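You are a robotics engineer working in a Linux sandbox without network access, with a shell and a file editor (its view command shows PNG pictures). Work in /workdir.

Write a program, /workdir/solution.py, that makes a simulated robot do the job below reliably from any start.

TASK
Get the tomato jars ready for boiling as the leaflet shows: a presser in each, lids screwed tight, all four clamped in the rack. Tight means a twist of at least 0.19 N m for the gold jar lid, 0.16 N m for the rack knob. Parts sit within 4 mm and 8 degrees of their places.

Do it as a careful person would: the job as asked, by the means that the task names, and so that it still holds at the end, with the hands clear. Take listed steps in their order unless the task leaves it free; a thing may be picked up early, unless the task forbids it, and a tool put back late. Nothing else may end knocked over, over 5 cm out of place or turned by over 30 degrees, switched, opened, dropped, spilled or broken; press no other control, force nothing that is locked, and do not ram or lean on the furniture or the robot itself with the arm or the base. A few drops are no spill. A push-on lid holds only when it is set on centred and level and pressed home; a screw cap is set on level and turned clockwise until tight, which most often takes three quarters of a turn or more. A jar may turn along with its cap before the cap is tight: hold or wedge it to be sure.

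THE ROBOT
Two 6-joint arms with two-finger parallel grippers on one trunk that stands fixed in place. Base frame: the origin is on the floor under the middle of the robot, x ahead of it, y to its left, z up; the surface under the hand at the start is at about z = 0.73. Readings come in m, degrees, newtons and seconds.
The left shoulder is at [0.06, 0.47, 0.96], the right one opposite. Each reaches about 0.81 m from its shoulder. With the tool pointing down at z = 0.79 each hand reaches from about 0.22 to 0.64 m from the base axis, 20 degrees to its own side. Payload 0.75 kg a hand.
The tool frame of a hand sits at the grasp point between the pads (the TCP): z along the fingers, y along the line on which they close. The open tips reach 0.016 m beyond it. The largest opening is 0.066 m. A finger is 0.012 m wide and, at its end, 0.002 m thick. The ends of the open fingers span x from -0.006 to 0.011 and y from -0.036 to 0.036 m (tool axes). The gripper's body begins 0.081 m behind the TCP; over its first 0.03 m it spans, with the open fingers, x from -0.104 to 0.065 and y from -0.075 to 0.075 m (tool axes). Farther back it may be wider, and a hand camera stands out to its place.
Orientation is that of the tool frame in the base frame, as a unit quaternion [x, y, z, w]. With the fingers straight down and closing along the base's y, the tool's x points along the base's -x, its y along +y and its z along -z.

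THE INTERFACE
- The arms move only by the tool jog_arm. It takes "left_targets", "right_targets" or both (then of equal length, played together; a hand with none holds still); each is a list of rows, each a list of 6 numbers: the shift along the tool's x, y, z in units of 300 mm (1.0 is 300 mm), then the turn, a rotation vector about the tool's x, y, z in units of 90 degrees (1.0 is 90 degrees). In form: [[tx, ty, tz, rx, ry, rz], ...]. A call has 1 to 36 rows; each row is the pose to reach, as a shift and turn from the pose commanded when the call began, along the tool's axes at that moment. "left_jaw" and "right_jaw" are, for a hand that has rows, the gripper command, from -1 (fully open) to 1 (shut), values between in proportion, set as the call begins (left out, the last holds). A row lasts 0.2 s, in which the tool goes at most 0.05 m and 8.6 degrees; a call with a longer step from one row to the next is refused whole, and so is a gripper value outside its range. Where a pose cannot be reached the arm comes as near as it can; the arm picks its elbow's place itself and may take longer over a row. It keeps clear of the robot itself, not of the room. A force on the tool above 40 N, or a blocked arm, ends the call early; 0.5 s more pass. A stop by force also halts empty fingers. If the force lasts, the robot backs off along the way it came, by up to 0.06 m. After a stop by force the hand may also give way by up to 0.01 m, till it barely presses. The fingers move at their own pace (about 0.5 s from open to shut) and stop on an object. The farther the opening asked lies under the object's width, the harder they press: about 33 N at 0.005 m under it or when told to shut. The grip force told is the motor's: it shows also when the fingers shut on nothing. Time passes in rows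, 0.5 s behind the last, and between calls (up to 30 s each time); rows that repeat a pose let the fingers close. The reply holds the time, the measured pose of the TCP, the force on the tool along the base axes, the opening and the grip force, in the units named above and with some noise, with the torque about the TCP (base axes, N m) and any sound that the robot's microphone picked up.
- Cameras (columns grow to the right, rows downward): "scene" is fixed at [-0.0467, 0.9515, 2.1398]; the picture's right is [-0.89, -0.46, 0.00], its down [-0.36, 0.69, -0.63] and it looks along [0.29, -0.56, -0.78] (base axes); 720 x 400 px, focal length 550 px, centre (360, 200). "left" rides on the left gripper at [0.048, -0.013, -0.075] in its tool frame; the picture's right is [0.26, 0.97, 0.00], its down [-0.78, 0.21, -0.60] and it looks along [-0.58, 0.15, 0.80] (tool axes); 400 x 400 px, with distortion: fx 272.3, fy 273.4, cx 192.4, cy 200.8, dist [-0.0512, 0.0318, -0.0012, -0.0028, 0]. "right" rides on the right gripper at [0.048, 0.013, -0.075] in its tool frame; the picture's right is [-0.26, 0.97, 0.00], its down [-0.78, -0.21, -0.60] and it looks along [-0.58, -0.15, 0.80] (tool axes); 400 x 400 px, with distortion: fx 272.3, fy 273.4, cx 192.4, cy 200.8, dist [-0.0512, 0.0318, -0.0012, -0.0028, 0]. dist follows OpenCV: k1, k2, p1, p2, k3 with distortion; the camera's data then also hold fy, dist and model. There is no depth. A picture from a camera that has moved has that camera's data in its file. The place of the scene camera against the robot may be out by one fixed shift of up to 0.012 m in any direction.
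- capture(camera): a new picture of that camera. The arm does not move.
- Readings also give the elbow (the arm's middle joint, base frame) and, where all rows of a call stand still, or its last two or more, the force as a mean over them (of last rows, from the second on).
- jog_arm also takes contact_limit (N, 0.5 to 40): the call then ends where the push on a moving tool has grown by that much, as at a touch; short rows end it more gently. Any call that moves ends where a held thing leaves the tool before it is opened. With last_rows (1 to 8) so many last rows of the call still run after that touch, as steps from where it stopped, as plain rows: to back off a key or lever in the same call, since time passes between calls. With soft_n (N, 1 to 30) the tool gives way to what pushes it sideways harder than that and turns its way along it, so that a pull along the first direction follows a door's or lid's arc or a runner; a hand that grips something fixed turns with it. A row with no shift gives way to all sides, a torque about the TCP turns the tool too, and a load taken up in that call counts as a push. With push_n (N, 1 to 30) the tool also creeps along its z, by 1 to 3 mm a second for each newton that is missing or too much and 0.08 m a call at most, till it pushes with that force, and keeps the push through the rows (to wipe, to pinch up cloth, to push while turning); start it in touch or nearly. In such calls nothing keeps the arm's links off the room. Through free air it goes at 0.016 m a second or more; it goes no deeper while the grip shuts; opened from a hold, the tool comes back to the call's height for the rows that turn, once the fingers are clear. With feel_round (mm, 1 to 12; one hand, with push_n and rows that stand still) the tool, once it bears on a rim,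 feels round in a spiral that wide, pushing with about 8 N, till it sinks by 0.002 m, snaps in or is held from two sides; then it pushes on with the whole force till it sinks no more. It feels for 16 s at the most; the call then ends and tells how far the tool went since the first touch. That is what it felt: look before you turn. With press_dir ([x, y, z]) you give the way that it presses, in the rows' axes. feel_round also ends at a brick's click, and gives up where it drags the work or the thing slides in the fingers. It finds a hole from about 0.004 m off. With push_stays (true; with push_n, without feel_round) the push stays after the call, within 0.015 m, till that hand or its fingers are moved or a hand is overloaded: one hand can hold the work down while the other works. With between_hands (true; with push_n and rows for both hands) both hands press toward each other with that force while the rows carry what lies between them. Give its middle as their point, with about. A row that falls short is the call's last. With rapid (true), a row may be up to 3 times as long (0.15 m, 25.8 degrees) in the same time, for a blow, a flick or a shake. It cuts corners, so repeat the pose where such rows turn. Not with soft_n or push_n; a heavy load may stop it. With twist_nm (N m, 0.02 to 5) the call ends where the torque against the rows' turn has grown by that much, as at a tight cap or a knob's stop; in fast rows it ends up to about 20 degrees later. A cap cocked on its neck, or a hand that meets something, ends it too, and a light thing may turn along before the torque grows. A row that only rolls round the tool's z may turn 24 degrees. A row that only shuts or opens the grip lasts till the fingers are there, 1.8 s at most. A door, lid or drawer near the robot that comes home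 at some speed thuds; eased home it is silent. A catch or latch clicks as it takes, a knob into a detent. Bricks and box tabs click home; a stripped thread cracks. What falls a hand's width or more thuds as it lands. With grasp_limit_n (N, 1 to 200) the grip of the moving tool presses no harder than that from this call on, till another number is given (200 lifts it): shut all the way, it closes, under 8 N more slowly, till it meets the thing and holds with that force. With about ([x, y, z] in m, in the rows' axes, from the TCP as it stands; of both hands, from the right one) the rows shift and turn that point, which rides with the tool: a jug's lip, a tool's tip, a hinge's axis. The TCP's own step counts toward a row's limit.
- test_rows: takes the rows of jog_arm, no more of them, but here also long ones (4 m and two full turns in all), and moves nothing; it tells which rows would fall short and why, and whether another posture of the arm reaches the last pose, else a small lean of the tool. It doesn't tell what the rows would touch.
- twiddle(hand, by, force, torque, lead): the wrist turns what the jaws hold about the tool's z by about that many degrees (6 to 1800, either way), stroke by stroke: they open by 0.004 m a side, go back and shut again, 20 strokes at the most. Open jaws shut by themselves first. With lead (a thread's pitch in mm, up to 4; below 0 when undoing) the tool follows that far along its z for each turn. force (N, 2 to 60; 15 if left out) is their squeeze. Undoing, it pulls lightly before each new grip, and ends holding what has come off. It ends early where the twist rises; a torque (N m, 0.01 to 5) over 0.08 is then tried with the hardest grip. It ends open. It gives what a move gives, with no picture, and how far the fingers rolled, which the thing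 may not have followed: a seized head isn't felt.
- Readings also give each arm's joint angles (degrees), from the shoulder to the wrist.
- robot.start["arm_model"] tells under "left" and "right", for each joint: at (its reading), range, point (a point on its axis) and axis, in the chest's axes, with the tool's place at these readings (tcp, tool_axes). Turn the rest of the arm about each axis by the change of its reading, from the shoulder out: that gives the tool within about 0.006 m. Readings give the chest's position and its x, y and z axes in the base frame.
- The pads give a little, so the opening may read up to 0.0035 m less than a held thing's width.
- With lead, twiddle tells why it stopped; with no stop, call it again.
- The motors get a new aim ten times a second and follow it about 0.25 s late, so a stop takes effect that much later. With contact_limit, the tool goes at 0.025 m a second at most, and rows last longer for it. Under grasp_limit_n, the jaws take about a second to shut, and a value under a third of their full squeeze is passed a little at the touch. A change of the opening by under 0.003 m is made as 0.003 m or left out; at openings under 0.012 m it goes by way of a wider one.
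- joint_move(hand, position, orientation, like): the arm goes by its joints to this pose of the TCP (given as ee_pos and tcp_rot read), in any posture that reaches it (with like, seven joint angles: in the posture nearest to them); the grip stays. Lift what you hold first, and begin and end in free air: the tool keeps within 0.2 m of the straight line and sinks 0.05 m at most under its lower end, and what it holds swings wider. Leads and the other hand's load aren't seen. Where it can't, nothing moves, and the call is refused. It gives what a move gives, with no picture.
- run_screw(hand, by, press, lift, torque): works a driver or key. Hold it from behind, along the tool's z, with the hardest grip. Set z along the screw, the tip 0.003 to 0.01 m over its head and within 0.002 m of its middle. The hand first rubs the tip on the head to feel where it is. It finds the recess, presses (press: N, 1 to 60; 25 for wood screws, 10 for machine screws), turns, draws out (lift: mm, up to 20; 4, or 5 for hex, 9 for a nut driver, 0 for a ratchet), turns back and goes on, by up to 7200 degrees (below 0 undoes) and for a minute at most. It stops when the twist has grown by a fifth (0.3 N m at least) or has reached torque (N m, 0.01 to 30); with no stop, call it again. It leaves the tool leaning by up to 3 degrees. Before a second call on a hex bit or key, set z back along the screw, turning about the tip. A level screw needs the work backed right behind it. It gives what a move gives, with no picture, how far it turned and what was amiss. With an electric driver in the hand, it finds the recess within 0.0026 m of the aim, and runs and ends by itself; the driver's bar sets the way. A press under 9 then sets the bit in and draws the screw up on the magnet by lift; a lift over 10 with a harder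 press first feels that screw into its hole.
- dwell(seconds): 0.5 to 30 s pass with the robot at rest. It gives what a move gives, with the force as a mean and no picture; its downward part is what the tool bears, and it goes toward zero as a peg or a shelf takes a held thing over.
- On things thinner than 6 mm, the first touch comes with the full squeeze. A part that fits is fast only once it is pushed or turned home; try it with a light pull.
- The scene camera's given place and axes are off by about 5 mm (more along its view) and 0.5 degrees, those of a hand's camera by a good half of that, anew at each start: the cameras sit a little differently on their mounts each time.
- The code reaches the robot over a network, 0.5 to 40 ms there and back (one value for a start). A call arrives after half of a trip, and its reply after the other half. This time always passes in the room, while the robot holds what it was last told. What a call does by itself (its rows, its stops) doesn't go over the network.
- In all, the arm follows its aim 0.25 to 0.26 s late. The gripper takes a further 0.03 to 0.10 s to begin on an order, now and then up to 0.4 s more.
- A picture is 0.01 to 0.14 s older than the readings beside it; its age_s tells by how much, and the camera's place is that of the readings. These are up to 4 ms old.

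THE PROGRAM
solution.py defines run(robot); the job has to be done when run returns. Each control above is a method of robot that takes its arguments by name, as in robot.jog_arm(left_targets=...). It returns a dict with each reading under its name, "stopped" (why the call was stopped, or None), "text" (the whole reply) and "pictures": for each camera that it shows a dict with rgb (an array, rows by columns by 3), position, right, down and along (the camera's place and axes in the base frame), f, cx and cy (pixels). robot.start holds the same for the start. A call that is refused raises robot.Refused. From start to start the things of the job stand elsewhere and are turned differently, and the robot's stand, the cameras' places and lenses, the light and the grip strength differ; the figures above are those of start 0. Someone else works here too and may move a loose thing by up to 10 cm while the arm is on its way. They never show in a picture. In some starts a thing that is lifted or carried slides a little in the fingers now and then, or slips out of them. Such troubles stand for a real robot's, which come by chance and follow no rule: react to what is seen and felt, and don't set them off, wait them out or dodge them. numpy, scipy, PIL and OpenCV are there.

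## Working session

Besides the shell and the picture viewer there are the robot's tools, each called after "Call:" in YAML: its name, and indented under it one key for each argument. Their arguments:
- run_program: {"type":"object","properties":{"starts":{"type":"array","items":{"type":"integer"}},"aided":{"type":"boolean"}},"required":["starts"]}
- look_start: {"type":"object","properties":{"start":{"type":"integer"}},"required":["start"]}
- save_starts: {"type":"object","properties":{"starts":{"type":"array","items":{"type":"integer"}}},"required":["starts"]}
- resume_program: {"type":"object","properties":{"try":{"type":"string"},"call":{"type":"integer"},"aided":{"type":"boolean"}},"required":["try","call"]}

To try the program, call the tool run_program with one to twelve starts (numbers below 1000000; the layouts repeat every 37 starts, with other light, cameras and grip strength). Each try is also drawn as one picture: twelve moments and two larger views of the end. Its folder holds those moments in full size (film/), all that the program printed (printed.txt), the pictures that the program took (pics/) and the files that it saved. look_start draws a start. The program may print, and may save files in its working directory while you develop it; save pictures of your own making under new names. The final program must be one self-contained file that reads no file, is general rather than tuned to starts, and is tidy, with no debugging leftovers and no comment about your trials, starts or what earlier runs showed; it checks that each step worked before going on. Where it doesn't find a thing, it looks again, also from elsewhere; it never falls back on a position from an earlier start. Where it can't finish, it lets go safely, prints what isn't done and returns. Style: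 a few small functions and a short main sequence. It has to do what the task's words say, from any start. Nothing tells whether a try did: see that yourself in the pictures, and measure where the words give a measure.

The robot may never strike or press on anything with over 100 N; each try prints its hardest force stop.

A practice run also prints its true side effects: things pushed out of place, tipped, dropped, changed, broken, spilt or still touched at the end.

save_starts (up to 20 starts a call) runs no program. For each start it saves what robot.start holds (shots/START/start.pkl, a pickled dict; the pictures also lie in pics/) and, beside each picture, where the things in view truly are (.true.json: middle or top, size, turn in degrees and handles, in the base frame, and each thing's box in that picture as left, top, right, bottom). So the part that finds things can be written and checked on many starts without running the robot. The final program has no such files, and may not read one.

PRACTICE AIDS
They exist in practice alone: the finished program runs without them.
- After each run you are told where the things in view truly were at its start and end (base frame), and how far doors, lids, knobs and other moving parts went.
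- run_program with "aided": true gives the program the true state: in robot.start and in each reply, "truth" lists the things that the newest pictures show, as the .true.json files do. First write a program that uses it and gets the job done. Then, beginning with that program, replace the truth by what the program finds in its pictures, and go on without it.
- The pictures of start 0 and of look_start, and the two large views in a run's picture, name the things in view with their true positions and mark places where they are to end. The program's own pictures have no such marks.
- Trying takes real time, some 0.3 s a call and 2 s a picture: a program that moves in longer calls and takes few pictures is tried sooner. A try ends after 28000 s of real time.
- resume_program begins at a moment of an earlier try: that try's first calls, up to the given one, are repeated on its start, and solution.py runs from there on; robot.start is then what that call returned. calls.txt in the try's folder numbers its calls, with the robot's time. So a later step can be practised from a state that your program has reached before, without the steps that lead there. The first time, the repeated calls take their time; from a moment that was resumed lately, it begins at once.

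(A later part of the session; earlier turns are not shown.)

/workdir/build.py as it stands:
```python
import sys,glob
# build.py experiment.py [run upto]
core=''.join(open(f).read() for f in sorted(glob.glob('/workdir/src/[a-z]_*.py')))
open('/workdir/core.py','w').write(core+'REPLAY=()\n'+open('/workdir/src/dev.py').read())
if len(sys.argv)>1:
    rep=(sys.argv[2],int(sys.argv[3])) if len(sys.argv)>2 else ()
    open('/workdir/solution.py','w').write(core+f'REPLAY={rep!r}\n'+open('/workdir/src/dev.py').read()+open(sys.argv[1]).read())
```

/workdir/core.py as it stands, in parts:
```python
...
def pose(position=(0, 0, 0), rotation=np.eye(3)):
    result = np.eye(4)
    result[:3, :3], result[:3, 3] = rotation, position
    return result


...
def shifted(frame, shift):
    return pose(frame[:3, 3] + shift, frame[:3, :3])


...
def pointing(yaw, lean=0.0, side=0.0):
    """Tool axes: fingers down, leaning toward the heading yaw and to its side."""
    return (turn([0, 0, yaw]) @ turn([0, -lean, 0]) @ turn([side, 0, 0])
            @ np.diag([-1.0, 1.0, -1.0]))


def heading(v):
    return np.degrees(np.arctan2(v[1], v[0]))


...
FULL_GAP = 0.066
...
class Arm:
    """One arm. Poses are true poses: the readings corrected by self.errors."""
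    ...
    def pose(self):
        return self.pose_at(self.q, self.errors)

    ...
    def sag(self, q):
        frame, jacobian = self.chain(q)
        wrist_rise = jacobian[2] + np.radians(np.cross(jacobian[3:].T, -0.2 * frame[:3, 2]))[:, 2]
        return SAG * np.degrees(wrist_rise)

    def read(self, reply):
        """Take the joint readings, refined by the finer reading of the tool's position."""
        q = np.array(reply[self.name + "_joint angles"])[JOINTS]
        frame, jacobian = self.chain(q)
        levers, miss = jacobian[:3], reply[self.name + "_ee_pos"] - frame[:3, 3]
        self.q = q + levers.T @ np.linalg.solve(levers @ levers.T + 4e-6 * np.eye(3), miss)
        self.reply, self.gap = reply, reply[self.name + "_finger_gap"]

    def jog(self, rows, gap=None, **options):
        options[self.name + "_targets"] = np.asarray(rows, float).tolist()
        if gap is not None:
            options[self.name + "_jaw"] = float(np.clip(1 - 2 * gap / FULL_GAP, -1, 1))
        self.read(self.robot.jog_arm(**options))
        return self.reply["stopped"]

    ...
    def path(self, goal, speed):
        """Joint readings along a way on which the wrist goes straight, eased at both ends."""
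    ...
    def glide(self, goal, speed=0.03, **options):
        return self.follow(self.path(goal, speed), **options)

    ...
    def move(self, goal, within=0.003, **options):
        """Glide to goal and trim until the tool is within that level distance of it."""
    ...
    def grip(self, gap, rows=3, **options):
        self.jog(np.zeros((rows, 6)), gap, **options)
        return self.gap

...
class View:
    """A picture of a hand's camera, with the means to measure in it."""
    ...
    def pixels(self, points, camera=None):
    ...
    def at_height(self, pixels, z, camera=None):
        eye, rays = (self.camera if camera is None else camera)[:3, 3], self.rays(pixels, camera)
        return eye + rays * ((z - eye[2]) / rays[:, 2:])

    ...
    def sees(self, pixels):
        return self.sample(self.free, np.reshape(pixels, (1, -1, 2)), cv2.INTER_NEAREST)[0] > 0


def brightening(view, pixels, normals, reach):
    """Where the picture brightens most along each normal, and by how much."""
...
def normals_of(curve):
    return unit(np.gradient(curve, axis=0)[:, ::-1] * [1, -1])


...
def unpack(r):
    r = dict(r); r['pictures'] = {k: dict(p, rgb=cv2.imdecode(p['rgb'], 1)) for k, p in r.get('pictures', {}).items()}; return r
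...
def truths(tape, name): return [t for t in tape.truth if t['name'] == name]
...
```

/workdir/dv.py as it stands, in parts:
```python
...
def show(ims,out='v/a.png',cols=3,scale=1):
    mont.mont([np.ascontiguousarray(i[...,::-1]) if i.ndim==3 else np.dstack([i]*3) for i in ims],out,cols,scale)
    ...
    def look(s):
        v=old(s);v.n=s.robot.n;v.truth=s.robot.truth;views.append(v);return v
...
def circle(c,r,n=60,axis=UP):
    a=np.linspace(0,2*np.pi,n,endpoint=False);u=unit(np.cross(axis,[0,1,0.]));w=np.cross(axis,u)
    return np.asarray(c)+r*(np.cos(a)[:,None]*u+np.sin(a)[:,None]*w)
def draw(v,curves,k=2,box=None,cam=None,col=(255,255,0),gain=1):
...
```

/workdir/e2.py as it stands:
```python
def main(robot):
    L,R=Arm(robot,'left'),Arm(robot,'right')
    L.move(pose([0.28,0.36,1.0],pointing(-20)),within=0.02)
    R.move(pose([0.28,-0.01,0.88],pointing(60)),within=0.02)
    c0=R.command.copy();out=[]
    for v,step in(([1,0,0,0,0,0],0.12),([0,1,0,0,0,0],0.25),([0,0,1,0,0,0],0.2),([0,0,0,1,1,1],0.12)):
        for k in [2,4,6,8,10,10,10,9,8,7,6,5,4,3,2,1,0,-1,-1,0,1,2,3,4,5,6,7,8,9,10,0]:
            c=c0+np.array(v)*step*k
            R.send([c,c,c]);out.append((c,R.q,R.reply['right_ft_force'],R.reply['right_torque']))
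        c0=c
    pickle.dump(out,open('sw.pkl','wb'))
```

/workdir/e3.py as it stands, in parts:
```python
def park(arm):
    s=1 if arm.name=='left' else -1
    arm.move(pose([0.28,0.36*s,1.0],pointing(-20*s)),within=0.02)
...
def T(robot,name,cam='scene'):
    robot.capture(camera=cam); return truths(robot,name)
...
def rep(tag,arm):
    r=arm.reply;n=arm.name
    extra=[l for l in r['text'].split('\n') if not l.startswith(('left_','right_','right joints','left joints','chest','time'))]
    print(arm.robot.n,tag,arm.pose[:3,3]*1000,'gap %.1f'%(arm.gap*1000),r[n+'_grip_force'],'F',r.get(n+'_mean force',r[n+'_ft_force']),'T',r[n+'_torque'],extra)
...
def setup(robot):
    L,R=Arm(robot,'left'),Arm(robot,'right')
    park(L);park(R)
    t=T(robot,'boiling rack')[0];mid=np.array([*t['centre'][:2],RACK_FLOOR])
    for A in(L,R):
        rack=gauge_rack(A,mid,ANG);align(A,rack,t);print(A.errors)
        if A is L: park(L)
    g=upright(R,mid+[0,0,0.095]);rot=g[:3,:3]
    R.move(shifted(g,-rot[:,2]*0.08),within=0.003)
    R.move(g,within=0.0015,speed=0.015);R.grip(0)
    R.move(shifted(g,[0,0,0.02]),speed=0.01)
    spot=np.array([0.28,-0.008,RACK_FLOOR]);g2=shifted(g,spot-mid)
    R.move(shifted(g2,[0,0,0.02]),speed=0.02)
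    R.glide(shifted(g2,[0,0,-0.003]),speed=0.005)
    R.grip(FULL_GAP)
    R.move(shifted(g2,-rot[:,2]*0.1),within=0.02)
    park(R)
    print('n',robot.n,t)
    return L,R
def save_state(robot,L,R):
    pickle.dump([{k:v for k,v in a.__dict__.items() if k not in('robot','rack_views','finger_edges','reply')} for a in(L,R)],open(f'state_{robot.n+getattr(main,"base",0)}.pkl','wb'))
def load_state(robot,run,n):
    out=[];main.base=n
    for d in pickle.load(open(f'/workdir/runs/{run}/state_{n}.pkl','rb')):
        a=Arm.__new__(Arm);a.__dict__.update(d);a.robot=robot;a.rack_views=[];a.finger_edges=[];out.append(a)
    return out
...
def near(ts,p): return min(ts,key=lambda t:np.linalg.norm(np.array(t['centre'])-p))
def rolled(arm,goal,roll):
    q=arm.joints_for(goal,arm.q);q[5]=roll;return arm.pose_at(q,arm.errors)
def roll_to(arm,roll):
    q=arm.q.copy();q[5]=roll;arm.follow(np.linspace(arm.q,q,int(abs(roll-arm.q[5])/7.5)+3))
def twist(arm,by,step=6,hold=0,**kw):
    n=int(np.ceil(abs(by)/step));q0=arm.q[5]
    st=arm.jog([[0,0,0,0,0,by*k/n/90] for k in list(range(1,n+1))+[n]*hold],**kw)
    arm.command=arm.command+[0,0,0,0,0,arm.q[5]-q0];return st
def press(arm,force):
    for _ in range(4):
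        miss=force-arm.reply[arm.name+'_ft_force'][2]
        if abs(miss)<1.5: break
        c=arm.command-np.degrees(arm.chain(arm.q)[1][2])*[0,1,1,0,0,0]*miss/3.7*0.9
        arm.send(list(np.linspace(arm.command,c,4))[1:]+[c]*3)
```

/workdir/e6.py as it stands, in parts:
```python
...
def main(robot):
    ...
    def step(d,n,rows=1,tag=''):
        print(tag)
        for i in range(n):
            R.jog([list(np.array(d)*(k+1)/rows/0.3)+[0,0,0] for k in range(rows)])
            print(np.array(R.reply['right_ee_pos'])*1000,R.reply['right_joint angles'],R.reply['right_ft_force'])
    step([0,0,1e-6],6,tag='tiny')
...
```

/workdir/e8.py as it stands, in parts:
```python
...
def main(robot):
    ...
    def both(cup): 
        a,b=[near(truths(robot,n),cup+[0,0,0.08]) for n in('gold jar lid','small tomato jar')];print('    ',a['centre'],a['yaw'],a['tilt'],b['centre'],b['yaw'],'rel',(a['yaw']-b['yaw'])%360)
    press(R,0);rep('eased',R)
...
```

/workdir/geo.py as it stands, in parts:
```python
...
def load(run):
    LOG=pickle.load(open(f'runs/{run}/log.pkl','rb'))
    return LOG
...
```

View /workdir/v/a.png

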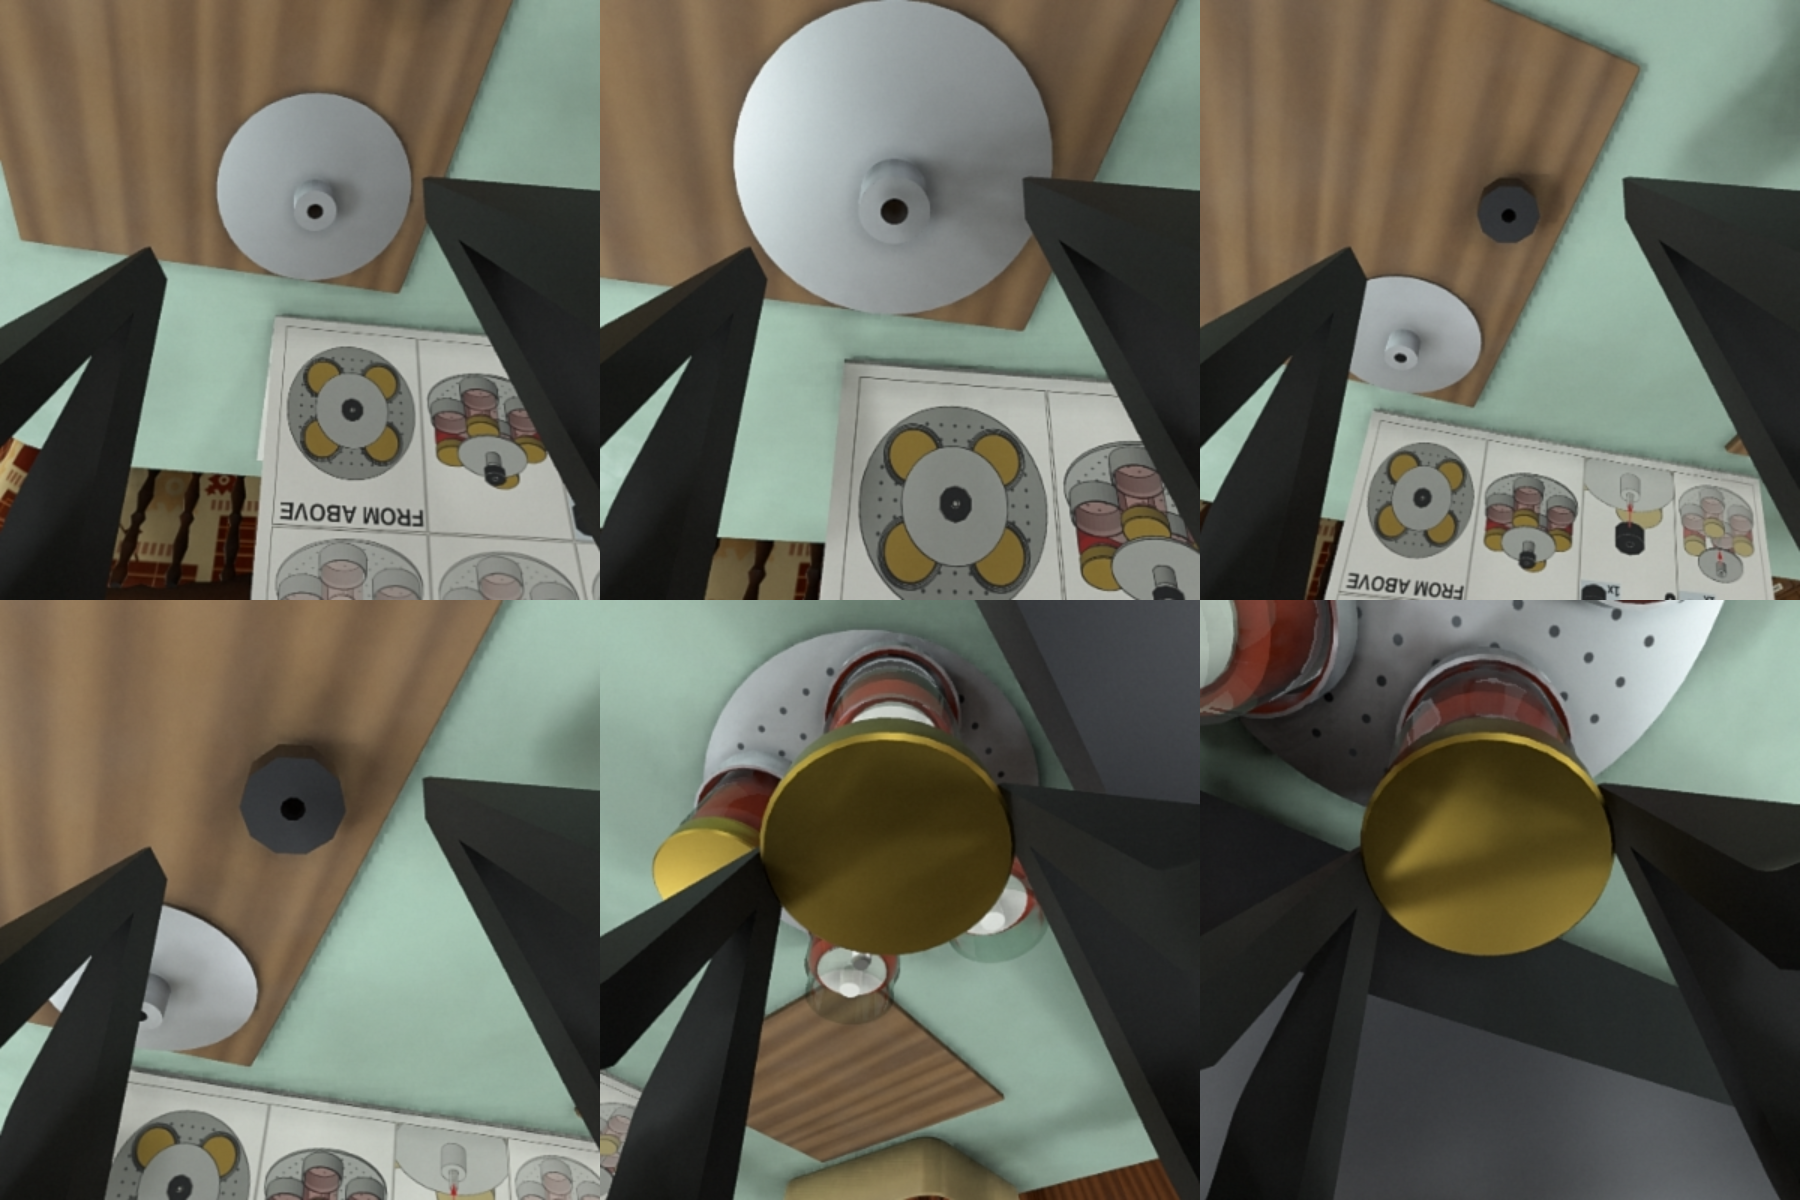

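```bash
cd /workdir && cat >> dv.py <<'EOF'
def views_of(run,state):
    """all hand views in a run's log, with the arms' calibration from a saved state (run, n)"""
    log=pickle.load(open(f'/workdir/runs/{run}/log.pkl','rb'));arms={}
    for d in pickle.load(open(f'/workdir/runs/{state[0]}/state_{state[1]}.pkl','rb')):
        a=Arm.__new__(Arm);a.__dict__.update(d);arms[a.name]=a
    out={}
    for i,(n,k,r) in enumerate(log):
        if 'left_ee_pos' in r:
            for a in arms.values(): a.read(r)
        if n=='capture' and k['camera'] in arms:
            r=unpack(r);v=View(arms[k['camera']],r['pictures'][k['camera']]);v.truth=r.get('truth');v.n=i;out[i]=v
    return out
EOF
cat > /tmp/p.py <<'EOF'
import sys;sys.path.insert(0,'/workdir')
from dv import *
V=views_of('019_start0',('019_start0',438))
for n in(154,160): print([t for t in V[n].truth if t['name'] in('clamp plate','rack knob')])
def fit(v,c,r,sign,reach=5):
    for re in(reach,2,2):
        P=circle(c,r,72);px=v.pixels(P);nn=normals_of(px);nn*=np.sign(np.sum((px-px.mean(0))*nn,1))[:,None]*sign
        s,con=brightening(v,px,nn,re);ok=(con>6)&v.sees(s)
        W=v.at_height(s[ok],c[2])
        x=least_squares(lambda x:np.hypot(*(W[:,:2]-x[:2]).T)-x[2],[*c[:2],r],loss='soft_l1',f_scale=2e-4).x
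        c=np.r_[x[:2],c[2]];r=x[2]
    return c*1000,r*1000,ok.sum()
for n in(152,154):
    print('disc',fit(V[n],np.array([.595,-.251,.740]),.057,-1,8))
    print('hole',fit(V[n],np.array([.595,-.251,.759]),.0045,1))
for n in(158,160):
    print('khole',fit(V[n],np.array([.468,-.21,.758]),.004,1))
v=V[154];c=np.array([.5955,-.251,0])
a=draw(v,[circle(c+[0,0,.759],.012),circle(c+[0,0,.741],.012),circle(c+[0,0,.759],.0045,20)],k=6,box=(c+[0,0,.75],60),gain=1.2)
v=V[160];c=np.array([.468,-.21,0])
b=draw(v,[circle(c+[0,0,.758],.018),circle(c+[0,0,.738],.018),circle(c+[0,0,.758],.004,20)],k=6,box=(c+[0,0,.75],60),gain=2)
show([a,b],cols=2)
EOF
python /tmp/p.py
```

```text
[{'name': 'clamp plate', 'centre': [0.595, -0.251, 0.748], 'size': [0.116, 0.11, 0.021], 'yaw': -92.0, 'tilt': 0, 'foot_top_z': [0.738, 0.759]}, {'name': 'rack knob', 'centre': [0.468, -0.21, 0.748], 'size': [0.036, 0.034, 0.02], 'yaw': -93.0, 'tilt': 0, 'foot_top_z': [0.738, 0.758]}]
[{'name': 'clamp plate', 'centre': [0.595, -0.251, 0.748], 'size': [0.116, 0.11, 0.021], 'yaw': -92.0, 'tilt': 0, 'foot_top_z': [0.738, 0.759]}, {'name': 'rack knob', 'centre': [0.468, -0.21, 0.748], 'size': [0.036, 0.034, 0.02], 'yaw': -93.0, 'tilt': 0, 'foot_top_z': [0.738, 0.758]}]
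disc (array([ 594.31, -251.1 ,  740.  ]), np.float64(58.18809329308599), np.int64(72))
hole (array([ 594.01, -251.28,  759.  ]), np.float64(4.396267291157842), np.int64(72))
disc (array([ 594.11, -251.25,  740.  ]), np.float64(58.289436728697595), np.int64(60))
hole (array([ 593.78, -251.35,  759.  ]), np.float64(4.5645718061522516), np.int64(72))
khole (array([ 467.87, -210.75,  758.  ]), np.float64(4.019076433963102), np.int64(72))
khole (array([ 467.93, -210.63,  758.  ]), np.float64(4.130101219952067), np.int64(72))
```

View /workdir/v/a.png

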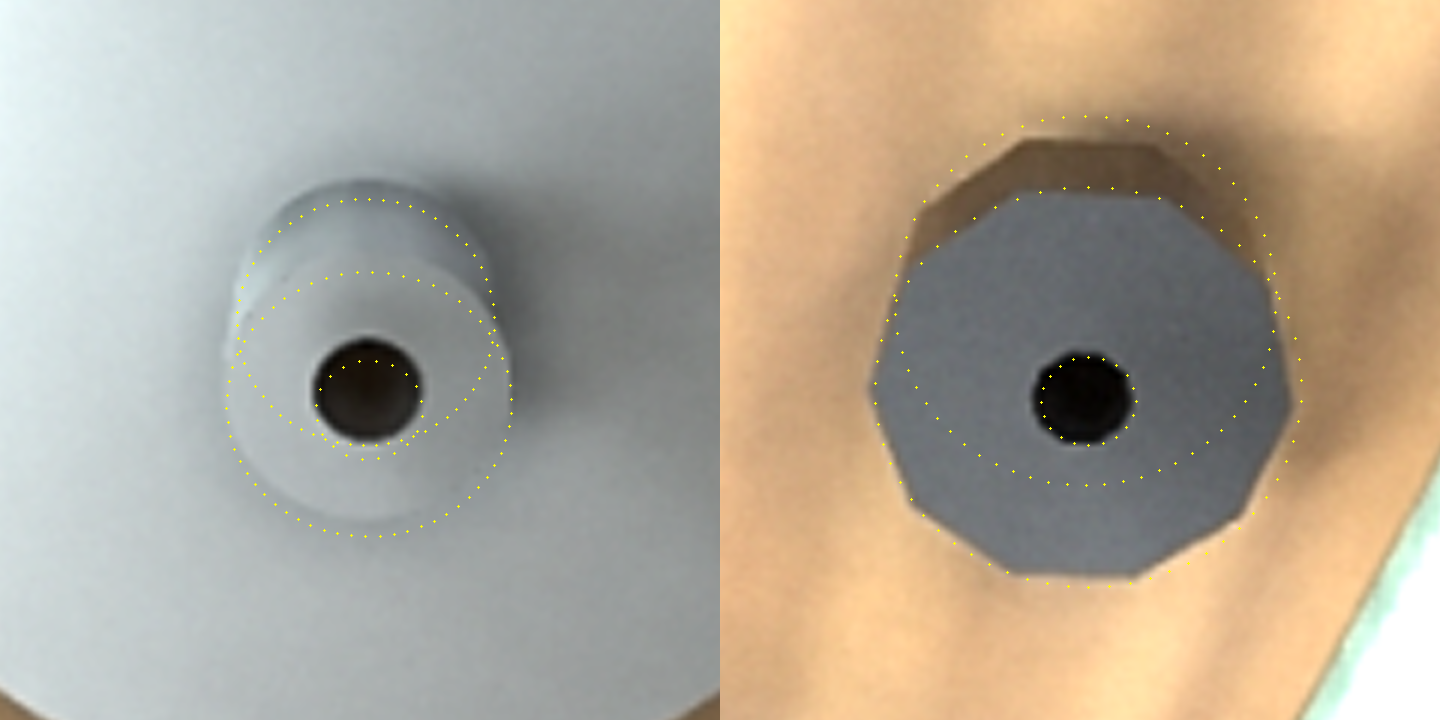

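```bash
cd /workdir && cat e3.py > e8.py && cat >> e8.py <<'EOF'
def main(robot):
    L,R=load_state(robot,'019_start0',438)
    R.read(robot.start);R.command=R.q+R.sag(R.q)
    def tr(name,p): 
        a=near(truths(robot,name),p);return a['centre'],a['yaw'],a['tilt']
    def both(cup): 
        a,b=[near(truths(robot,n),cup+[0,0,0.08]) for n in('gold jar lid','small tomato jar')];print('    rel',(a['yaw']-b['yaw'])%360,b['yaw'])
    cup=np.array([0.24,0.044,0.738])
    g=pose(cup+[0,0,0.1],pointing(heading(cup-R.shoulder)))
    R.move(shifted(g,[0,0,0.07]),within=0.01);R.grip(0.044);roll_to(R,-160)
    for k in range(3): twist(R,3,3,hold=2);print('free',R.reply['right_torque'])
    g=rolled(R,g,R.q[5])
    R.move(shifted(g,[0,0,0.007]),within=0.0008,speed=0.01)
    R.glide(shifted(g,[0,0,-0.001]),speed=0.003);press(R,33);rep('pressed',R)
    for k in range(7):
        twist(R,20,5,hold=3);rep('step',R);R.look();both(cup)
    press(R,0);R.move(shifted(R.pose,[0,0,0.07]),within=0.01);R.grip(FULL_GAP);roll_to(R,0);park(R)
    c=np.array([0.5942,-0.2512,0.738]);post=np.array([*T(robot,'boiling rack')[0]['centre'][:2],0.857])
    rot=pointing(heading(c-R.shoulder));g=pose(c+[0,0,0.022]-rot[:,0]*0.002,rot)
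    R.move(shifted(g,[0,0,0.12]),within=0.01)
    R.move(shifted(g,[0,0,0.035]),within=0.001);R.look()
    R.move(g,within=0.001,speed=0.01,gap=0.045);R.grip(0);rep('grip',R);held=np.linalg.inv(R.pose)@pose(c,rot)
    R.move(shifted(g,[0,0,0.17]),within=0.01);R.look();rep('lifted',R);print(tr('clamp plate',c))
    d=pose(post+[0.0015,0,0],pointing(heading(post-R.shoulder)))@np.linalg.inv(held)
    R.move(shifted(d,[0,0,0.05]),within=0.01);R.look()
    R.move(shifted(d,[0,0,0.004]),within=0.0005,speed=0.01);R.look();rep('over',R);print(tr('clamp plate',post),post)
    save_state(robot,L,R);print('state',robot.n,main.base)
    R.jog(np.zeros((10,6)),push_n=8,feel_round=4);rep('felt',R);R.look();print(tr('clamp plate',post),tr('boiling rack',post))
    R.jog(np.zeros((15,6)),push_n=6);rep('push',R);R.look();print(tr('clamp plate',post),tr('boiling rack',post))
EOF
python build.py e8.py; tail -1 runs/019_start0/calls.txt
```

```text
490 810.3 s jog_arm
```

Call:
resume_program:
  try: "019_start0"
  call: 490
  aided: true

```text
start 0: the program ran to its end; ended at 911 s after 51 calls; force stops 0; side effects: boil plate is still touched; picture: runs/020_start0/film.png
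truly, at the start (base frame, m): boiling rack middle [0.456, -0.041, 0.794], turned -93.0 degrees; small tomato jar middle [0.481, 0.145, 0.779], turned -45.0 degrees; jar presser middle [0.402, 0.113, 0.746], turned -90.0 degrees; small tomato jar middle [0.591, 0.274, 0.779], turned 78.0 degrees; jar presser middle [0.309, 0.285, 0.738], turned 3.0 degrees; small tomato jar middle [0.634, 0.146, 0.779], turned 171.0 degrees; jar presser middle [0.386, 0.323, 0.746], turned -42.0 degrees; small tomato jar middle [0.488, 0.314, 0.779], turned -77.0 degrees; jar presser middle [0.275, 0.18, 0.738], turned -7.0 degrees; clamp plate middle [0.595, -0.251, 0.748], turned -92.0 degrees; gold jar lid middle [0.403, -0.304, 0.744], turned 41.0 degrees; gold jar lid middle [0.252, -0.263, 0.736], turned 178.0 degrees; gold jar lid middle [0.56, -0.375, 0.744], turned 90.0 degrees; gold jar lid middle [0.489, -0.306, 0.744], turned -92.0 degrees; rack knob middle [0.468, -0.21, 0.748], turned -93.0 degrees; tomato jar board middle [0.515, 0.215, 0.734], turned -90.0 degrees
truly, at the end (base frame, m): boiling rack middle [0.282, -0.005, 0.794], turned -93.0 degrees; small tomato jar middle [0.234, -0.05, 0.778], turned 98.0 degrees; small tomato jar middle [0.33, 0.037, 0.778], turned -117.0 degrees; small tomato jar middle [0.238, 0.043, 0.778], turned -99.0 degrees; small tomato jar middle [0.326, -0.053, 0.778], turned -138.0 degrees; clamp plate middle [0.281, -0.004, 0.832], turned -44.0 degrees; gold jar lid middle [0.326, -0.053, 0.815], turned -149.0 degrees; gold jar lid middle [0.234, -0.05, 0.815], turned -104.0 degrees; gold jar lid middle [0.33, 0.037, 0.815], turned -163.0 degrees; gold jar lid middle [0.238, 0.043, 0.815], turned -123.0 degrees; rack knob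 middle [0.468, -0.21, 0.748], turned -93.0 degrees; tomato jar board middle [0.515, 0.215, 0.734], turned -90.0 degrees; jar lid board middle [0.514, -0.302, 0.734], turned -92.0 degrees; orange t-shirt middle [0.626, 0.508, 0.767], its own corners (two of the hem, then the upper outer ends) [[0.559, 0.506, 0.738], [0.615, 0.51, 0.737], [0.659, 0.413, 0.737], [0.572, 0.585, 0.737]], the middle of its top edge [0.73, 0.497, 0.738], 21% lying open
free [-0.15, 0.02, 0.1]
free [-0.13, 0.04, 0.17]
free [-0.1, 0.01, 0.11]
11 pressed [240.31  44.12 838.47] gap 43.8 0.1 F [-2.07, -2.31, 32.2] T [-0.2, -0.66, 0.1] []
12 step [240.31  44.02 838.28] gap 43.8 0.1 F [1.56, 4.96, 31.26] T [-0.42, -0.4, 0.31] []
    rel 20.0 -24.0
14 step [240.09  43.94 837.79] gap 43.8 0.0 F [-2.97, -7.47, 30.25] T [-0.21, -0.39, 0.29] []
    rel 0.0 -24.0
16 step [240.08  43.9  837.59] gap 43.8 0.1 F [-2.05, -4.15, 30.05] T [-0.07, -0.45, 0.37] []
    rel 341.0 -25.0
18 step [240.48  44.03 837.52] gap 43.8 0.0 F [-1.33, -3.16, 30.62] T [-0.16, -0.47, 0.4] []
    rel 339.0 -43.0
20 step [240.27  44.2  837.5 ] gap 44.0 0.0 F [-1.99, -3.8, 30.06] T [-0.09, -0.51, 0.35] []
    rel 338.0 -62.0
22 step [239.9   44.31 837.52] gap 44.0 0.1 F [-0.22, 0.84, 30.52] T [0.05, -0.66, 0.39] []
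    rel 337.0 -81.0
24 step [239.83  44.04 837.52] gap 44.0 0.0 F [-3.09, -7.03, 30.5] T [-0.15, -0.61, 0.44] []
    rel 336.0 -100.0
38 grip [ 596.06 -250.9   758.67] gap 22.6 32.7 F [-4.55, -1.06, 3.42] T [-0.03, 0.0, 0.09] []
40 lifted [ 595.55 -250.54  929.26] gap 22.6 32.9 F [-10.1, -4.6, -1.7] T [-0.03, -0.05, 0.06] []
([0.594, -0.251, 0.919], -92.0, 0)
47 over [284.84  -3.12 879.31] gap 22.6 32.7 F [3.2, 5.7, 0.9] T [-0.07, 0.14, 0.14] []
([0.284, -0.005, 0.868], -50.0, 0) [ 0.28 -0.01  0.86]
state 47 438
48 felt [282.89  -1.38 840.91] gap 22.4 33.5 F [0.26, -1.4, 9.34] T [-0.5, 0.0, -0.18] ['the right tool went since the first touch: [-0.0002, 0.001, -0.0019]']
([0.282, -0.004, 0.832], -44.0, 0) ([0.282, -0.005, 0.794], -93.0, 0)
50 push [282.8   -1.49 840.92] gap 22.4 32.7 F [-1.08, -0.58, 8.04] T [0.0, -0.17, -0.04] []
([0.281, -0.004, 0.832], -44.0, 0) ([0.282, -0.005, 0.794], -93.0, 0)
```

```bash
cd /workdir && cat e3.py > e8.py && cat >> e8.py <<'EOF'
def main(robot):
    L,R=load_state(robot,'020_start0',485)
    R.read(robot.start)
    def tr(name,p): 
        a=near(truths(robot,name),p);return a['centre'],a['yaw'],a['tilt']
    R.command=R.q+R.sag(R.q);press(R,0);R.command=R.q+R.sag(R.q);R.grip(0.045)
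    R.move(shifted(R.pose,[0,0,0.09]),within=0.01);R.grip(FULL_GAP);R.look();park(R)
    c=np.array([0.4679,-0.2107,0.738]);post=np.array([*T(robot,'boiling rack')[0]['centre'][:2],0.857]);print(tr('clamp plate',post))
    yaw=heading(c-R.shoulder);yaw+=(-93-yaw+18)%36-18
    rot=pointing(yaw);g=pose(c+[0,0,0.021]-rot[:,0]*0.001,rot)
    R.move(shifted(g,[0,0,0.12]),within=0.01)
    R.move(shifted(g,[0,0,0.035]),within=0.001);R.look()
    R.move(g,within=0.001,speed=0.01,gap=0.055);R.grip(0);rep('grip',R);held=np.linalg.inv(R.pose)@pose(c,rot)
    R.move(shifted(g,[0,0,0.19]),within=0.01);R.look();rep('lifted',R);print(tr('rack knob',c))
    d=pose(post,pointing(heading(post-R.shoulder)))
    R.move(shifted(d@np.linalg.inv(held),[0,0,0.04]),within=0.01);R.look()
    roll_to(R,-160);d=rolled(R,d,-160)@np.linalg.inv(held)
    R.move(shifted(d,[0,0,0.004]),within=0.0005,speed=0.01);R.look();rep('over',R);print(tr('rack knob',post),post)
    save_state(robot,L,R);print('state',robot.n,main.base)
    R.glide(shifted(R.pose,[0,0,-0.006]),speed=0.003);rep('down',R);R.look();print(tr('rack knob',post))
    press(R,8);rep('pressed',R);R.look();print(tr('rack knob',post))
    for k in range(8):
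        twist(R,40,8,hold=2);rep('turn',R);R.look();print('    ',tr('rack knob',post),tr('boiling rack',post))
        if R.reply['right_torque'][2]>0.4: break
EOF
python build.py e8.py; tail -1 runs/020_start0/calls.txt; ls runs/020_start0
```

```text
541 911.2 s capture
calls.txt
film
film.png
log.pkl
pics
printed.txt
solution.py
state_485.pkl
```

Call:
resume_program:
  try: "020_start0"
  call: 541
  aided: true

```text
start 0: the program ran to its end; ended at 970 s after 42 calls; force stops 0; side effects: boil knob is still touched; picture: runs/021_start0/film.png
truly, at the start (base frame, m): boiling rack middle [0.456, -0.041, 0.794], turned -93.0 degrees; small tomato jar middle [0.481, 0.145, 0.779], turned -45.0 degrees; jar presser middle [0.402, 0.113, 0.746], turned -90.0 degrees; small tomato jar middle [0.591, 0.274, 0.779], turned 78.0 degrees; jar presser middle [0.309, 0.285, 0.738], turned 3.0 degrees; small tomato jar middle [0.634, 0.146, 0.779], turned 171.0 degrees; jar presser middle [0.386, 0.323, 0.746], turned -42.0 degrees; small tomato jar middle [0.488, 0.314, 0.779], turned -77.0 degrees; jar presser middle [0.275, 0.18, 0.738], turned -7.0 degrees; clamp plate middle [0.595, -0.251, 0.748], turned -92.0 degrees; gold jar lid middle [0.403, -0.304, 0.744], turned 41.0 degrees; gold jar lid middle [0.252, -0.263, 0.736], turned 178.0 degrees; gold jar lid middle [0.56, -0.375, 0.744], turned 90.0 degrees; gold jar lid middle [0.489, -0.306, 0.744], turned -92.0 degrees; rack knob middle [0.468, -0.21, 0.748], turned -93.0 degrees; tomato jar board middle [0.515, 0.215, 0.734], turned -90.0 degrees
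truly, at the end (base frame, m): boiling rack middle [0.282, -0.005, 0.794], turned -94.0 degrees; small tomato jar middle [0.234, -0.05, 0.778], turned 98.0 degrees; small tomato jar middle [0.331, 0.037, 0.778], turned -117.0 degrees; small tomato jar middle [0.239, 0.043, 0.778], turned -99.0 degrees; small tomato jar middle [0.326, -0.053, 0.778], turned -138.0 degrees; clamp plate middle [0.282, -0.005, 0.832], turned -44.0 degrees; gold jar lid middle [0.326, -0.053, 0.815], turned -149.0 degrees; gold jar lid middle [0.234, -0.05, 0.815], turned -104.0 degrees; gold jar lid middle [0.331, 0.037, 0.815], turned -163.0 degrees; gold jar lid middle [0.239, 0.043, 0.815], turned -123.0 degrees; rack knob middle [0.282, -0.005, 0.859], turned 153.0 degrees; tomato jar board middle [0.515, 0.215, 0.734], turned -90.0 degrees; jar lid board middle [0.514, -0.302, 0.734], turned -92.0 degrees; orange t-shirt middle [0.626, 0.508, 0.767], its own corners (two of the hem, then the upper outer ends) [[0.559, 0.506, 0.738], [0.615, 0.51, 0.737], [0.659, 0.413, 0.737], [0.572, 0.585, 0.737]], the middle of its top edge [0.73, 0.497, 0.738], 21% lying open
([0.282, -0.004, 0.832], -44.0, 0)
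13 grip [ 467.94 -211.09  758.4 ] gap 33.2 33.6 F [0.65, -0.61, 2.83] T [0.13, -0.14, -0.04] []
15 lifted [ 468.76 -210.82  948.79] gap 33.2 33.2 F [0.0, 0.7, -6.3] T [0.1, -0.1, -0.07] []
([0.469, -0.21, 0.938], -93.0, 0)
21 over [281.85  -5.14 881.29] gap 33.2 33.3 F [-1.1, 1.4, 0.9] T [0.09, -0.1, -0.12] []
([0.282, -0.005, 0.87], 112.0, 0) [ 0.28 -0.01  0.86]
state 21 485
22 down [281.79  -5.13 874.69] gap 33.2 32.9 F [-0.5, 0.5, 3.0] T [-0.19, 0.02, -0.08] []
([0.282, -0.005, 0.864], 112.0, 0)
25 pressed [281.73  -5.23 870.88] gap 33.2 33.0 F [-1.21, -0.65, 7.54] T [-0.05, -0.22, -0.02] []
([0.282, -0.005, 0.86], 112.0, 0)
27 turn [281.74  -5.14 870.68] gap 33.2 32.9 F [-2.81, -4.94, 7.53] T [0.08, -0.29, 0.24] []
     ([0.282, -0.005, 0.86], 73.0, 0) ([0.282, -0.005, 0.794], -94.0, 0)
29 turn [281.74  -5.06 870.59] gap 33.2 33.6 F [-0.76, 0.29, 8.02] T [0.03, -0.1, 0.16] []
     ([0.282, -0.005, 0.86], 33.0, 0) ([0.282, -0.005, 0.794], -94.0, 0)
31 turn [281.83  -5.07 870.41] gap 33.2 32.7 F [-1.51, -1.34, 8.3] T [-0.16, -0.35, 0.26] []
     ([0.282, -0.005, 0.859], -7.0, 0) ([0.282, -0.005, 0.794], -94.0, 0)
33 turn [281.84  -5.25 870.4 ] gap 33.2 33.5 F [0.1, 1.09, 7.1] T [-0.04, -0.38, 0.2] []
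     ([0.282, -0.005, 0.859], -47.0, 0) ([0.282, -0.005, 0.794], -94.0, 0)
35 turn [281.85  -5.24 870.17] gap 33.2 33.2 F [-0.07, 1.07, 7.32] T [-0.08, -0.16, 0.24] []
     ([0.282, -0.005, 0.859], -87.0, 0) ([0.282, -0.005, 0.794], -94.0, 0)
37 turn [281.85  -5.26 870.  ] gap 33.2 32.8 F [-0.53, 0.09, 6.98] T [-0.08, -0.23, 0.21] []
     ([0.282, -0.005, 0.859], -127.0, 0) ([0.282, -0.005, 0.794], -94.0, 0)
39 turn [281.83  -5.36 869.88] gap 33.2 33.1 F [-1.29, -1.88, 7.17] T [0.11, -0.1, 0.14] []
     ([0.282, -0.005, 0.859], -167.0, 0) ([0.282, -0.005, 0.794], -94.0, 0)
41 turn [282.02  -5.24 869.59] gap 33.2 32.8 F [1.63, 4.25, 8.55] T [-0.09, -0.23, 0.22] []
     ([0.282, -0.005, 0.859], 153.0, 0) ([0.282, -0.005, 0.794], -94.0, 0)
```

```bash
cd /workdir && cat e3.py > e8.py && cat >> e8.py <<'EOF'
def main(robot):
    L,R=load_state(robot,'021_start0',506)
    R.read(robot.start);post=np.array([0.282,-0.005,0.857])
    def tr(name,p): 
        a=near(truths(robot,name),p);return a['centre'],a['yaw'],a['tilt']
    R.command=R.q+R.sag(R.q);press(R,0);R.command=R.q+R.sag(R.q)
    total=320
    for s in range(9):
        R.grip(0.048);twist(R,-324,18);R.grip(0);press(R,5);rep('regrip',R)
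        if R.pose[2,3]>0.8645:
            st=twist(R,324,12,twist_nm=0.15);total+=324;rep('stroke %d %.0f'%(total,R.q[5]),R);R.look();print('    ',tr('rack knob',post),tr('boiling rack',post))
            if st: break
        else:
            for k in range(18):
                st=twist(R,18,6,hold=2,twist_nm=0.15);total+=18;R.look();print(total,'%.2f'%(R.pose[2,3]*1000),R.reply['right_torque'][2],R.gap,st,tr('rack knob',post),tr('boiling rack',post)[1],tr('clamp plate',post)[1])
                if st or R.reply['right_torque'][2]>0.42: return
        press(R,0)
EOF
python build.py e8.py; tail -1 runs/021_start0/calls.txt; ls runs/021_start0
```

```text
583 970.2 s capture
calls.txt
film
film.png
log.pkl
pics
printed.txt
solution.py
state_506.pkl
```

Call:
resume_program:
  try: "021_start0"
  call: 583
  aided: true

```text
start 0: the program ran to its end; ended at 1108 s after 68 calls; force stops 0; side effects: boil knob is still touched; picture: runs/022_start0/film.png
truly, at the start (base frame, m): boiling rack middle [0.456, -0.041, 0.794], turned -93.0 degrees; small tomato jar middle [0.481, 0.145, 0.779], turned -45.0 degrees; jar presser middle [0.402, 0.113, 0.746], turned -90.0 degrees; small tomato jar middle [0.591, 0.274, 0.779], turned 78.0 degrees; jar presser middle [0.309, 0.285, 0.738], turned 3.0 degrees; small tomato jar middle [0.634, 0.146, 0.779], turned 171.0 degrees; jar presser middle [0.386, 0.323, 0.746], turned -42.0 degrees; small tomato jar middle [0.488, 0.314, 0.779], turned -77.0 degrees; jar presser middle [0.275, 0.18, 0.738], turned -7.0 degrees; clamp plate middle [0.595, -0.251, 0.748], turned -92.0 degrees; gold jar lid middle [0.403, -0.304, 0.744], turned 41.0 degrees; gold jar lid middle [0.252, -0.263, 0.736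], turned 178.0 degrees; gold jar lid middle [0.56, -0.375, 0.744], turned 90.0 degrees; gold jar lid middle [0.489, -0.306, 0.744], turned -92.0 degrees; rack knob middle [0.468, -0.21, 0.748], turned -93.0 degrees; tomato jar board middle [0.515, 0.215, 0.734], turned -90.0 degrees
truly, at the end (base frame, m): boiling rack middle [0.283, -0.01, 0.794], turned -96.0 degrees; small tomato jar middle [0.234, -0.052, 0.778], turned 95.0 degrees; small tomato jar middle [0.334, 0.03, 0.778], turned -120.0 degrees; small tomato jar middle [0.243, 0.04, 0.778], turned -102.0 degrees; clamp plate middle [0.284, -0.01, 0.832], turned -47.0 degrees; gold jar lid middle [0.326, -0.06, 0.815], turned -152.0 degrees; gold jar lid middle [0.234, -0.052, 0.815], turned -107.0 degrees; gold jar lid middle [0.334, 0.03, 0.815], turned -166.0 degrees; gold jar lid middle [0.243, 0.04, 0.815], turned -126.0 degrees; rack knob middle [0.283, -0.01, 0.852], turned 117.0 degrees; tomato jar board middle [0.515, 0.215, 0.734], turned -90.0 degrees; jar lid board middle [0.514, -0.302, 0.734], turned -92.0 degrees; orange t-shirt middle [0.626, 0.508, 0.767], its own corners (two of the hem, then the upper outer ends) [[0.559, 0.506, 0.738], [0.615, 0.51, 0.737], [0.659, 0.413, 0.737], [0.572, 0.585, 0.737]], the middle of its top edge [0.73, 0.497, 0.738], 21% lying open
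6 regrip [281.16  -5.79 869.66] gap 33.2 32.7 F [1.09, 3.98, 4.05] T [0.02, -0.24, -0.06] []
7 stroke 644 159 [281.4   -6.07 868.55] gap 33.2 33.3 F [2.7, 4.9, 2.3] T [0.13, -0.2, 0.18] []
     ([0.282, -0.005, 0.858], -171.0, 0) ([0.282, -0.005, 0.794], -93.0, 0)
13 regrip [281.06  -5.68 868.56] gap 33.2 33.6 F [4.0, 10.45, 5.92] T [-0.3, -0.09, -0.15] []
14 stroke 968 159 [281.35  -6.01 867.53] gap 33.2 33.4 F [2.0, 3.6, 2.3] T [0.03, -0.07, 0.2] []
     ([0.282, -0.005, 0.856], -134.0, 0) ([0.282, -0.005, 0.794], -93.0, 0)
21 regrip [280.27  -6.32 867.31] gap 33.2 33.0 F [-0.42, 1.18, 4.13] T [-0.01, -0.09, -0.03] []
22 stroke 1292 158 [281.37  -7.25 866.31] gap 33.2 33.1 F [1.2, 4.4, 3.4] T [-0.02, -0.09, 0.2] []
     ([0.282, -0.006, 0.855], -98.0, 0) ([0.282, -0.006, 0.794], -94.0, 0)
28 regrip [279.86  -6.74 866.08] gap 33.4 33.5 F [0.8, 3.7, 4.68] T [0.03, -0.09, -0.03] []
29 stroke 1616 159 [282.45  -9.68 864.8 ] gap 33.2 33.4 F [5.4, 8.9, 7.5] T [-0.14, 0.18, 0.2] []
     ([0.283, -0.008, 0.854], -63.0, 0) ([0.283, -0.008, 0.794], -95.0, 0)
37 regrip [282.19  -7.92 864.58] gap 33.2 33.2 F [-0.1, 1.34, 5.24] T [-0.15, -0.16, 0.07] []
38 stroke 1940 159 [282.49  -8.11 863.9 ] gap 33.2 33.5 F [2.7, 5.4, 2.3] T [0.02, 0.17, 0.18] []
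     ([0.283, -0.008, 0.853], -27.0, 0) ([0.283, -0.008, 0.794], -95.0, 0)
44 regrip [281.    -8.94 861.56] gap 33.2 33.4 F [-0.24, 0.4, 3.81] T [-0.13, -0.03, 0.03] []
1958 861.44 0.17 0.0332 None ([0.283, -0.008, 0.853], -44.0, 0) -95.0 -46.0
1976 861.53 0.22 0.0332 None ([0.283, -0.008, 0.853], -63.0, 0) -95.0 -46.0
1994 861.41 0.24 0.0332 None ([0.283, -0.008, 0.853], -80.0, 0) -95.0 -46.0
2012 861.52 0.2 0.0332 None ([0.283, -0.008, 0.853], -98.0, 0) -95.0 -46.0
2030 861.45 0.17 0.0332 None ([0.283, -0.008, 0.853], -117.0, 0) -95.0 -46.0
2048 861.17 0.18 0.0332 None ([0.283, -0.009, 0.853], -135.0, 0) -95.0 -46.0
2066 860.98 0.2 0.0332 None ([0.283, -0.009, 0.853], -153.0, 0) -96.0 -47.0
2084 860.88 0.17 0.0332 None ([0.283, -0.009, 0.853], -171.0, 0) -96.0 -47.0
2102 860.81 0.11 0.0332 None ([0.283, -0.009, 0.853], 171.0, 0) -96.0 -47.0
2120 860.81 0.13 0.0332 None ([0.283, -0.01, 0.852], 153.0, 0) -96.0 -47.0
2138 860.70 0.22 0.0332 None ([0.283, -0.01, 0.852], 134.0, 0) -96.0 -47.0
2156 860.90 0.43 0.0332 None ([0.283, -0.01, 0.852], 117.0, 0) -96.0 -47.0
```

```bash
cd /workdir && cat e3.py > e8.py && cat >> e8.py <<'EOF'
def main(robot):
    L,R=load_state(robot,'019_start0',438)
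    R.read(robot.start);R.command=R.q+R.sag(R.q);L.read(robot.start)
    cup=np.array([0.24,0.044,0.738]);air=np.array([0.36,-0.03,1.0])
    def both(p): 
        a,b=[near(truths(robot,n),p) for n in('gold jar lid','small tomato jar')];return 'rel',(a['yaw']-b['yaw'])%360,b['yaw'],b['centre'],b['tilt']
    rot=pointing(heading(cup-R.shoulder));g=pose(cup+[0,0,0.078+0.008]-rot[:,0]*0.001,rot)
    R.move(shifted(g,[0,0,0.09]),within=0.01)
    R.move(shifted(g,[0,0,0.03]),within=0.001);R.move(g,within=0.001,speed=0.01);R.grip(0);rep('grip',R)
    R.move(shifted(g,[0,0,0.15]),within=0.01,speed=0.015)
    R.move(pose(air,pointing(-70+180-60)),within=0.002);rep('air',R)
    R.move(pose(air,pointing(-10)),within=0.002);rep('air',R);print(R.q);R.look();print(both(air))
    body=air-[0,0,0.066];rot=pointing(90,-85);h=pose(body-rot[:,2]*0.006-rot[:,0]*0.003,rot)
    L.move(pose([0.33,0.25,1.0],pointing(60)),within=0.02)
    L.move(shifted(h,[0,0.1,0]),within=0.003);print(L.q);L.look()
    L.move(h,within=0.002,speed=0.015);rep('hold',L);L.look()
    L.grip(0);rep('held',L);R.jog(np.zeros((3,6)));rep('R',R)
    for k in range(22):
        twist(R,6,3,hold=3);R.look();print('%.1f'%R.q[5],R.reply['right_torque'][2],R.reply['right_ft_force'],R.gap,*both(air),[l for l in R.reply['text'].split('\n') if 'sound' in l or 'stopp' in l])
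EOF
python build.py e8.py; cat > /tmp/p.py <<'EOF'
import sys;sys.path.insert(0,'/workdir')
from dv import *
a=Arm.__new__(Arm);a.__dict__.update(pickle.load(open('runs/019_start0/state_438.pkl','rb'))[0])
air=np.array([0.36,-0.03,1.0]);body=air-[0,0,0.066];rot=pointing(90,-85);h=pose(body,rot)
for g in(pose([0.33,0.25,1.0],pointing(60)),shifted(h,[0,0.1,0]),h):
    p=a.path(g,0.03);a.q=p[-1];print(len(p),a.q,np.abs(np.diff(p,axis=0)).max(0))
EOF
python /tmp/p.py
```

```text
23 [ 37.37  -0.59 102.4    1.78  79.38  98.07] [0.92 1.31 1.35 0.02 0.15 6.35]
25 [ 32.51  27.61 117.49 116.35  68.94  32.48] [0.3  2.01 1.38 9.17 3.59 6.57]
8 [ 43.83  34.98 101.82 123.2   58.72  36.79] [2.4  1.56 3.33 1.56 2.17 0.93]
```

```bash
cd /workdir && sed -i 's/    R.move(pose(air,pointing(-70+180-60)),within=0.002);rep(.air.,R)//; s/pointing(-10))/pointing(110))/' e8.py && python build.py e8.py
```

```text
(no output)
```

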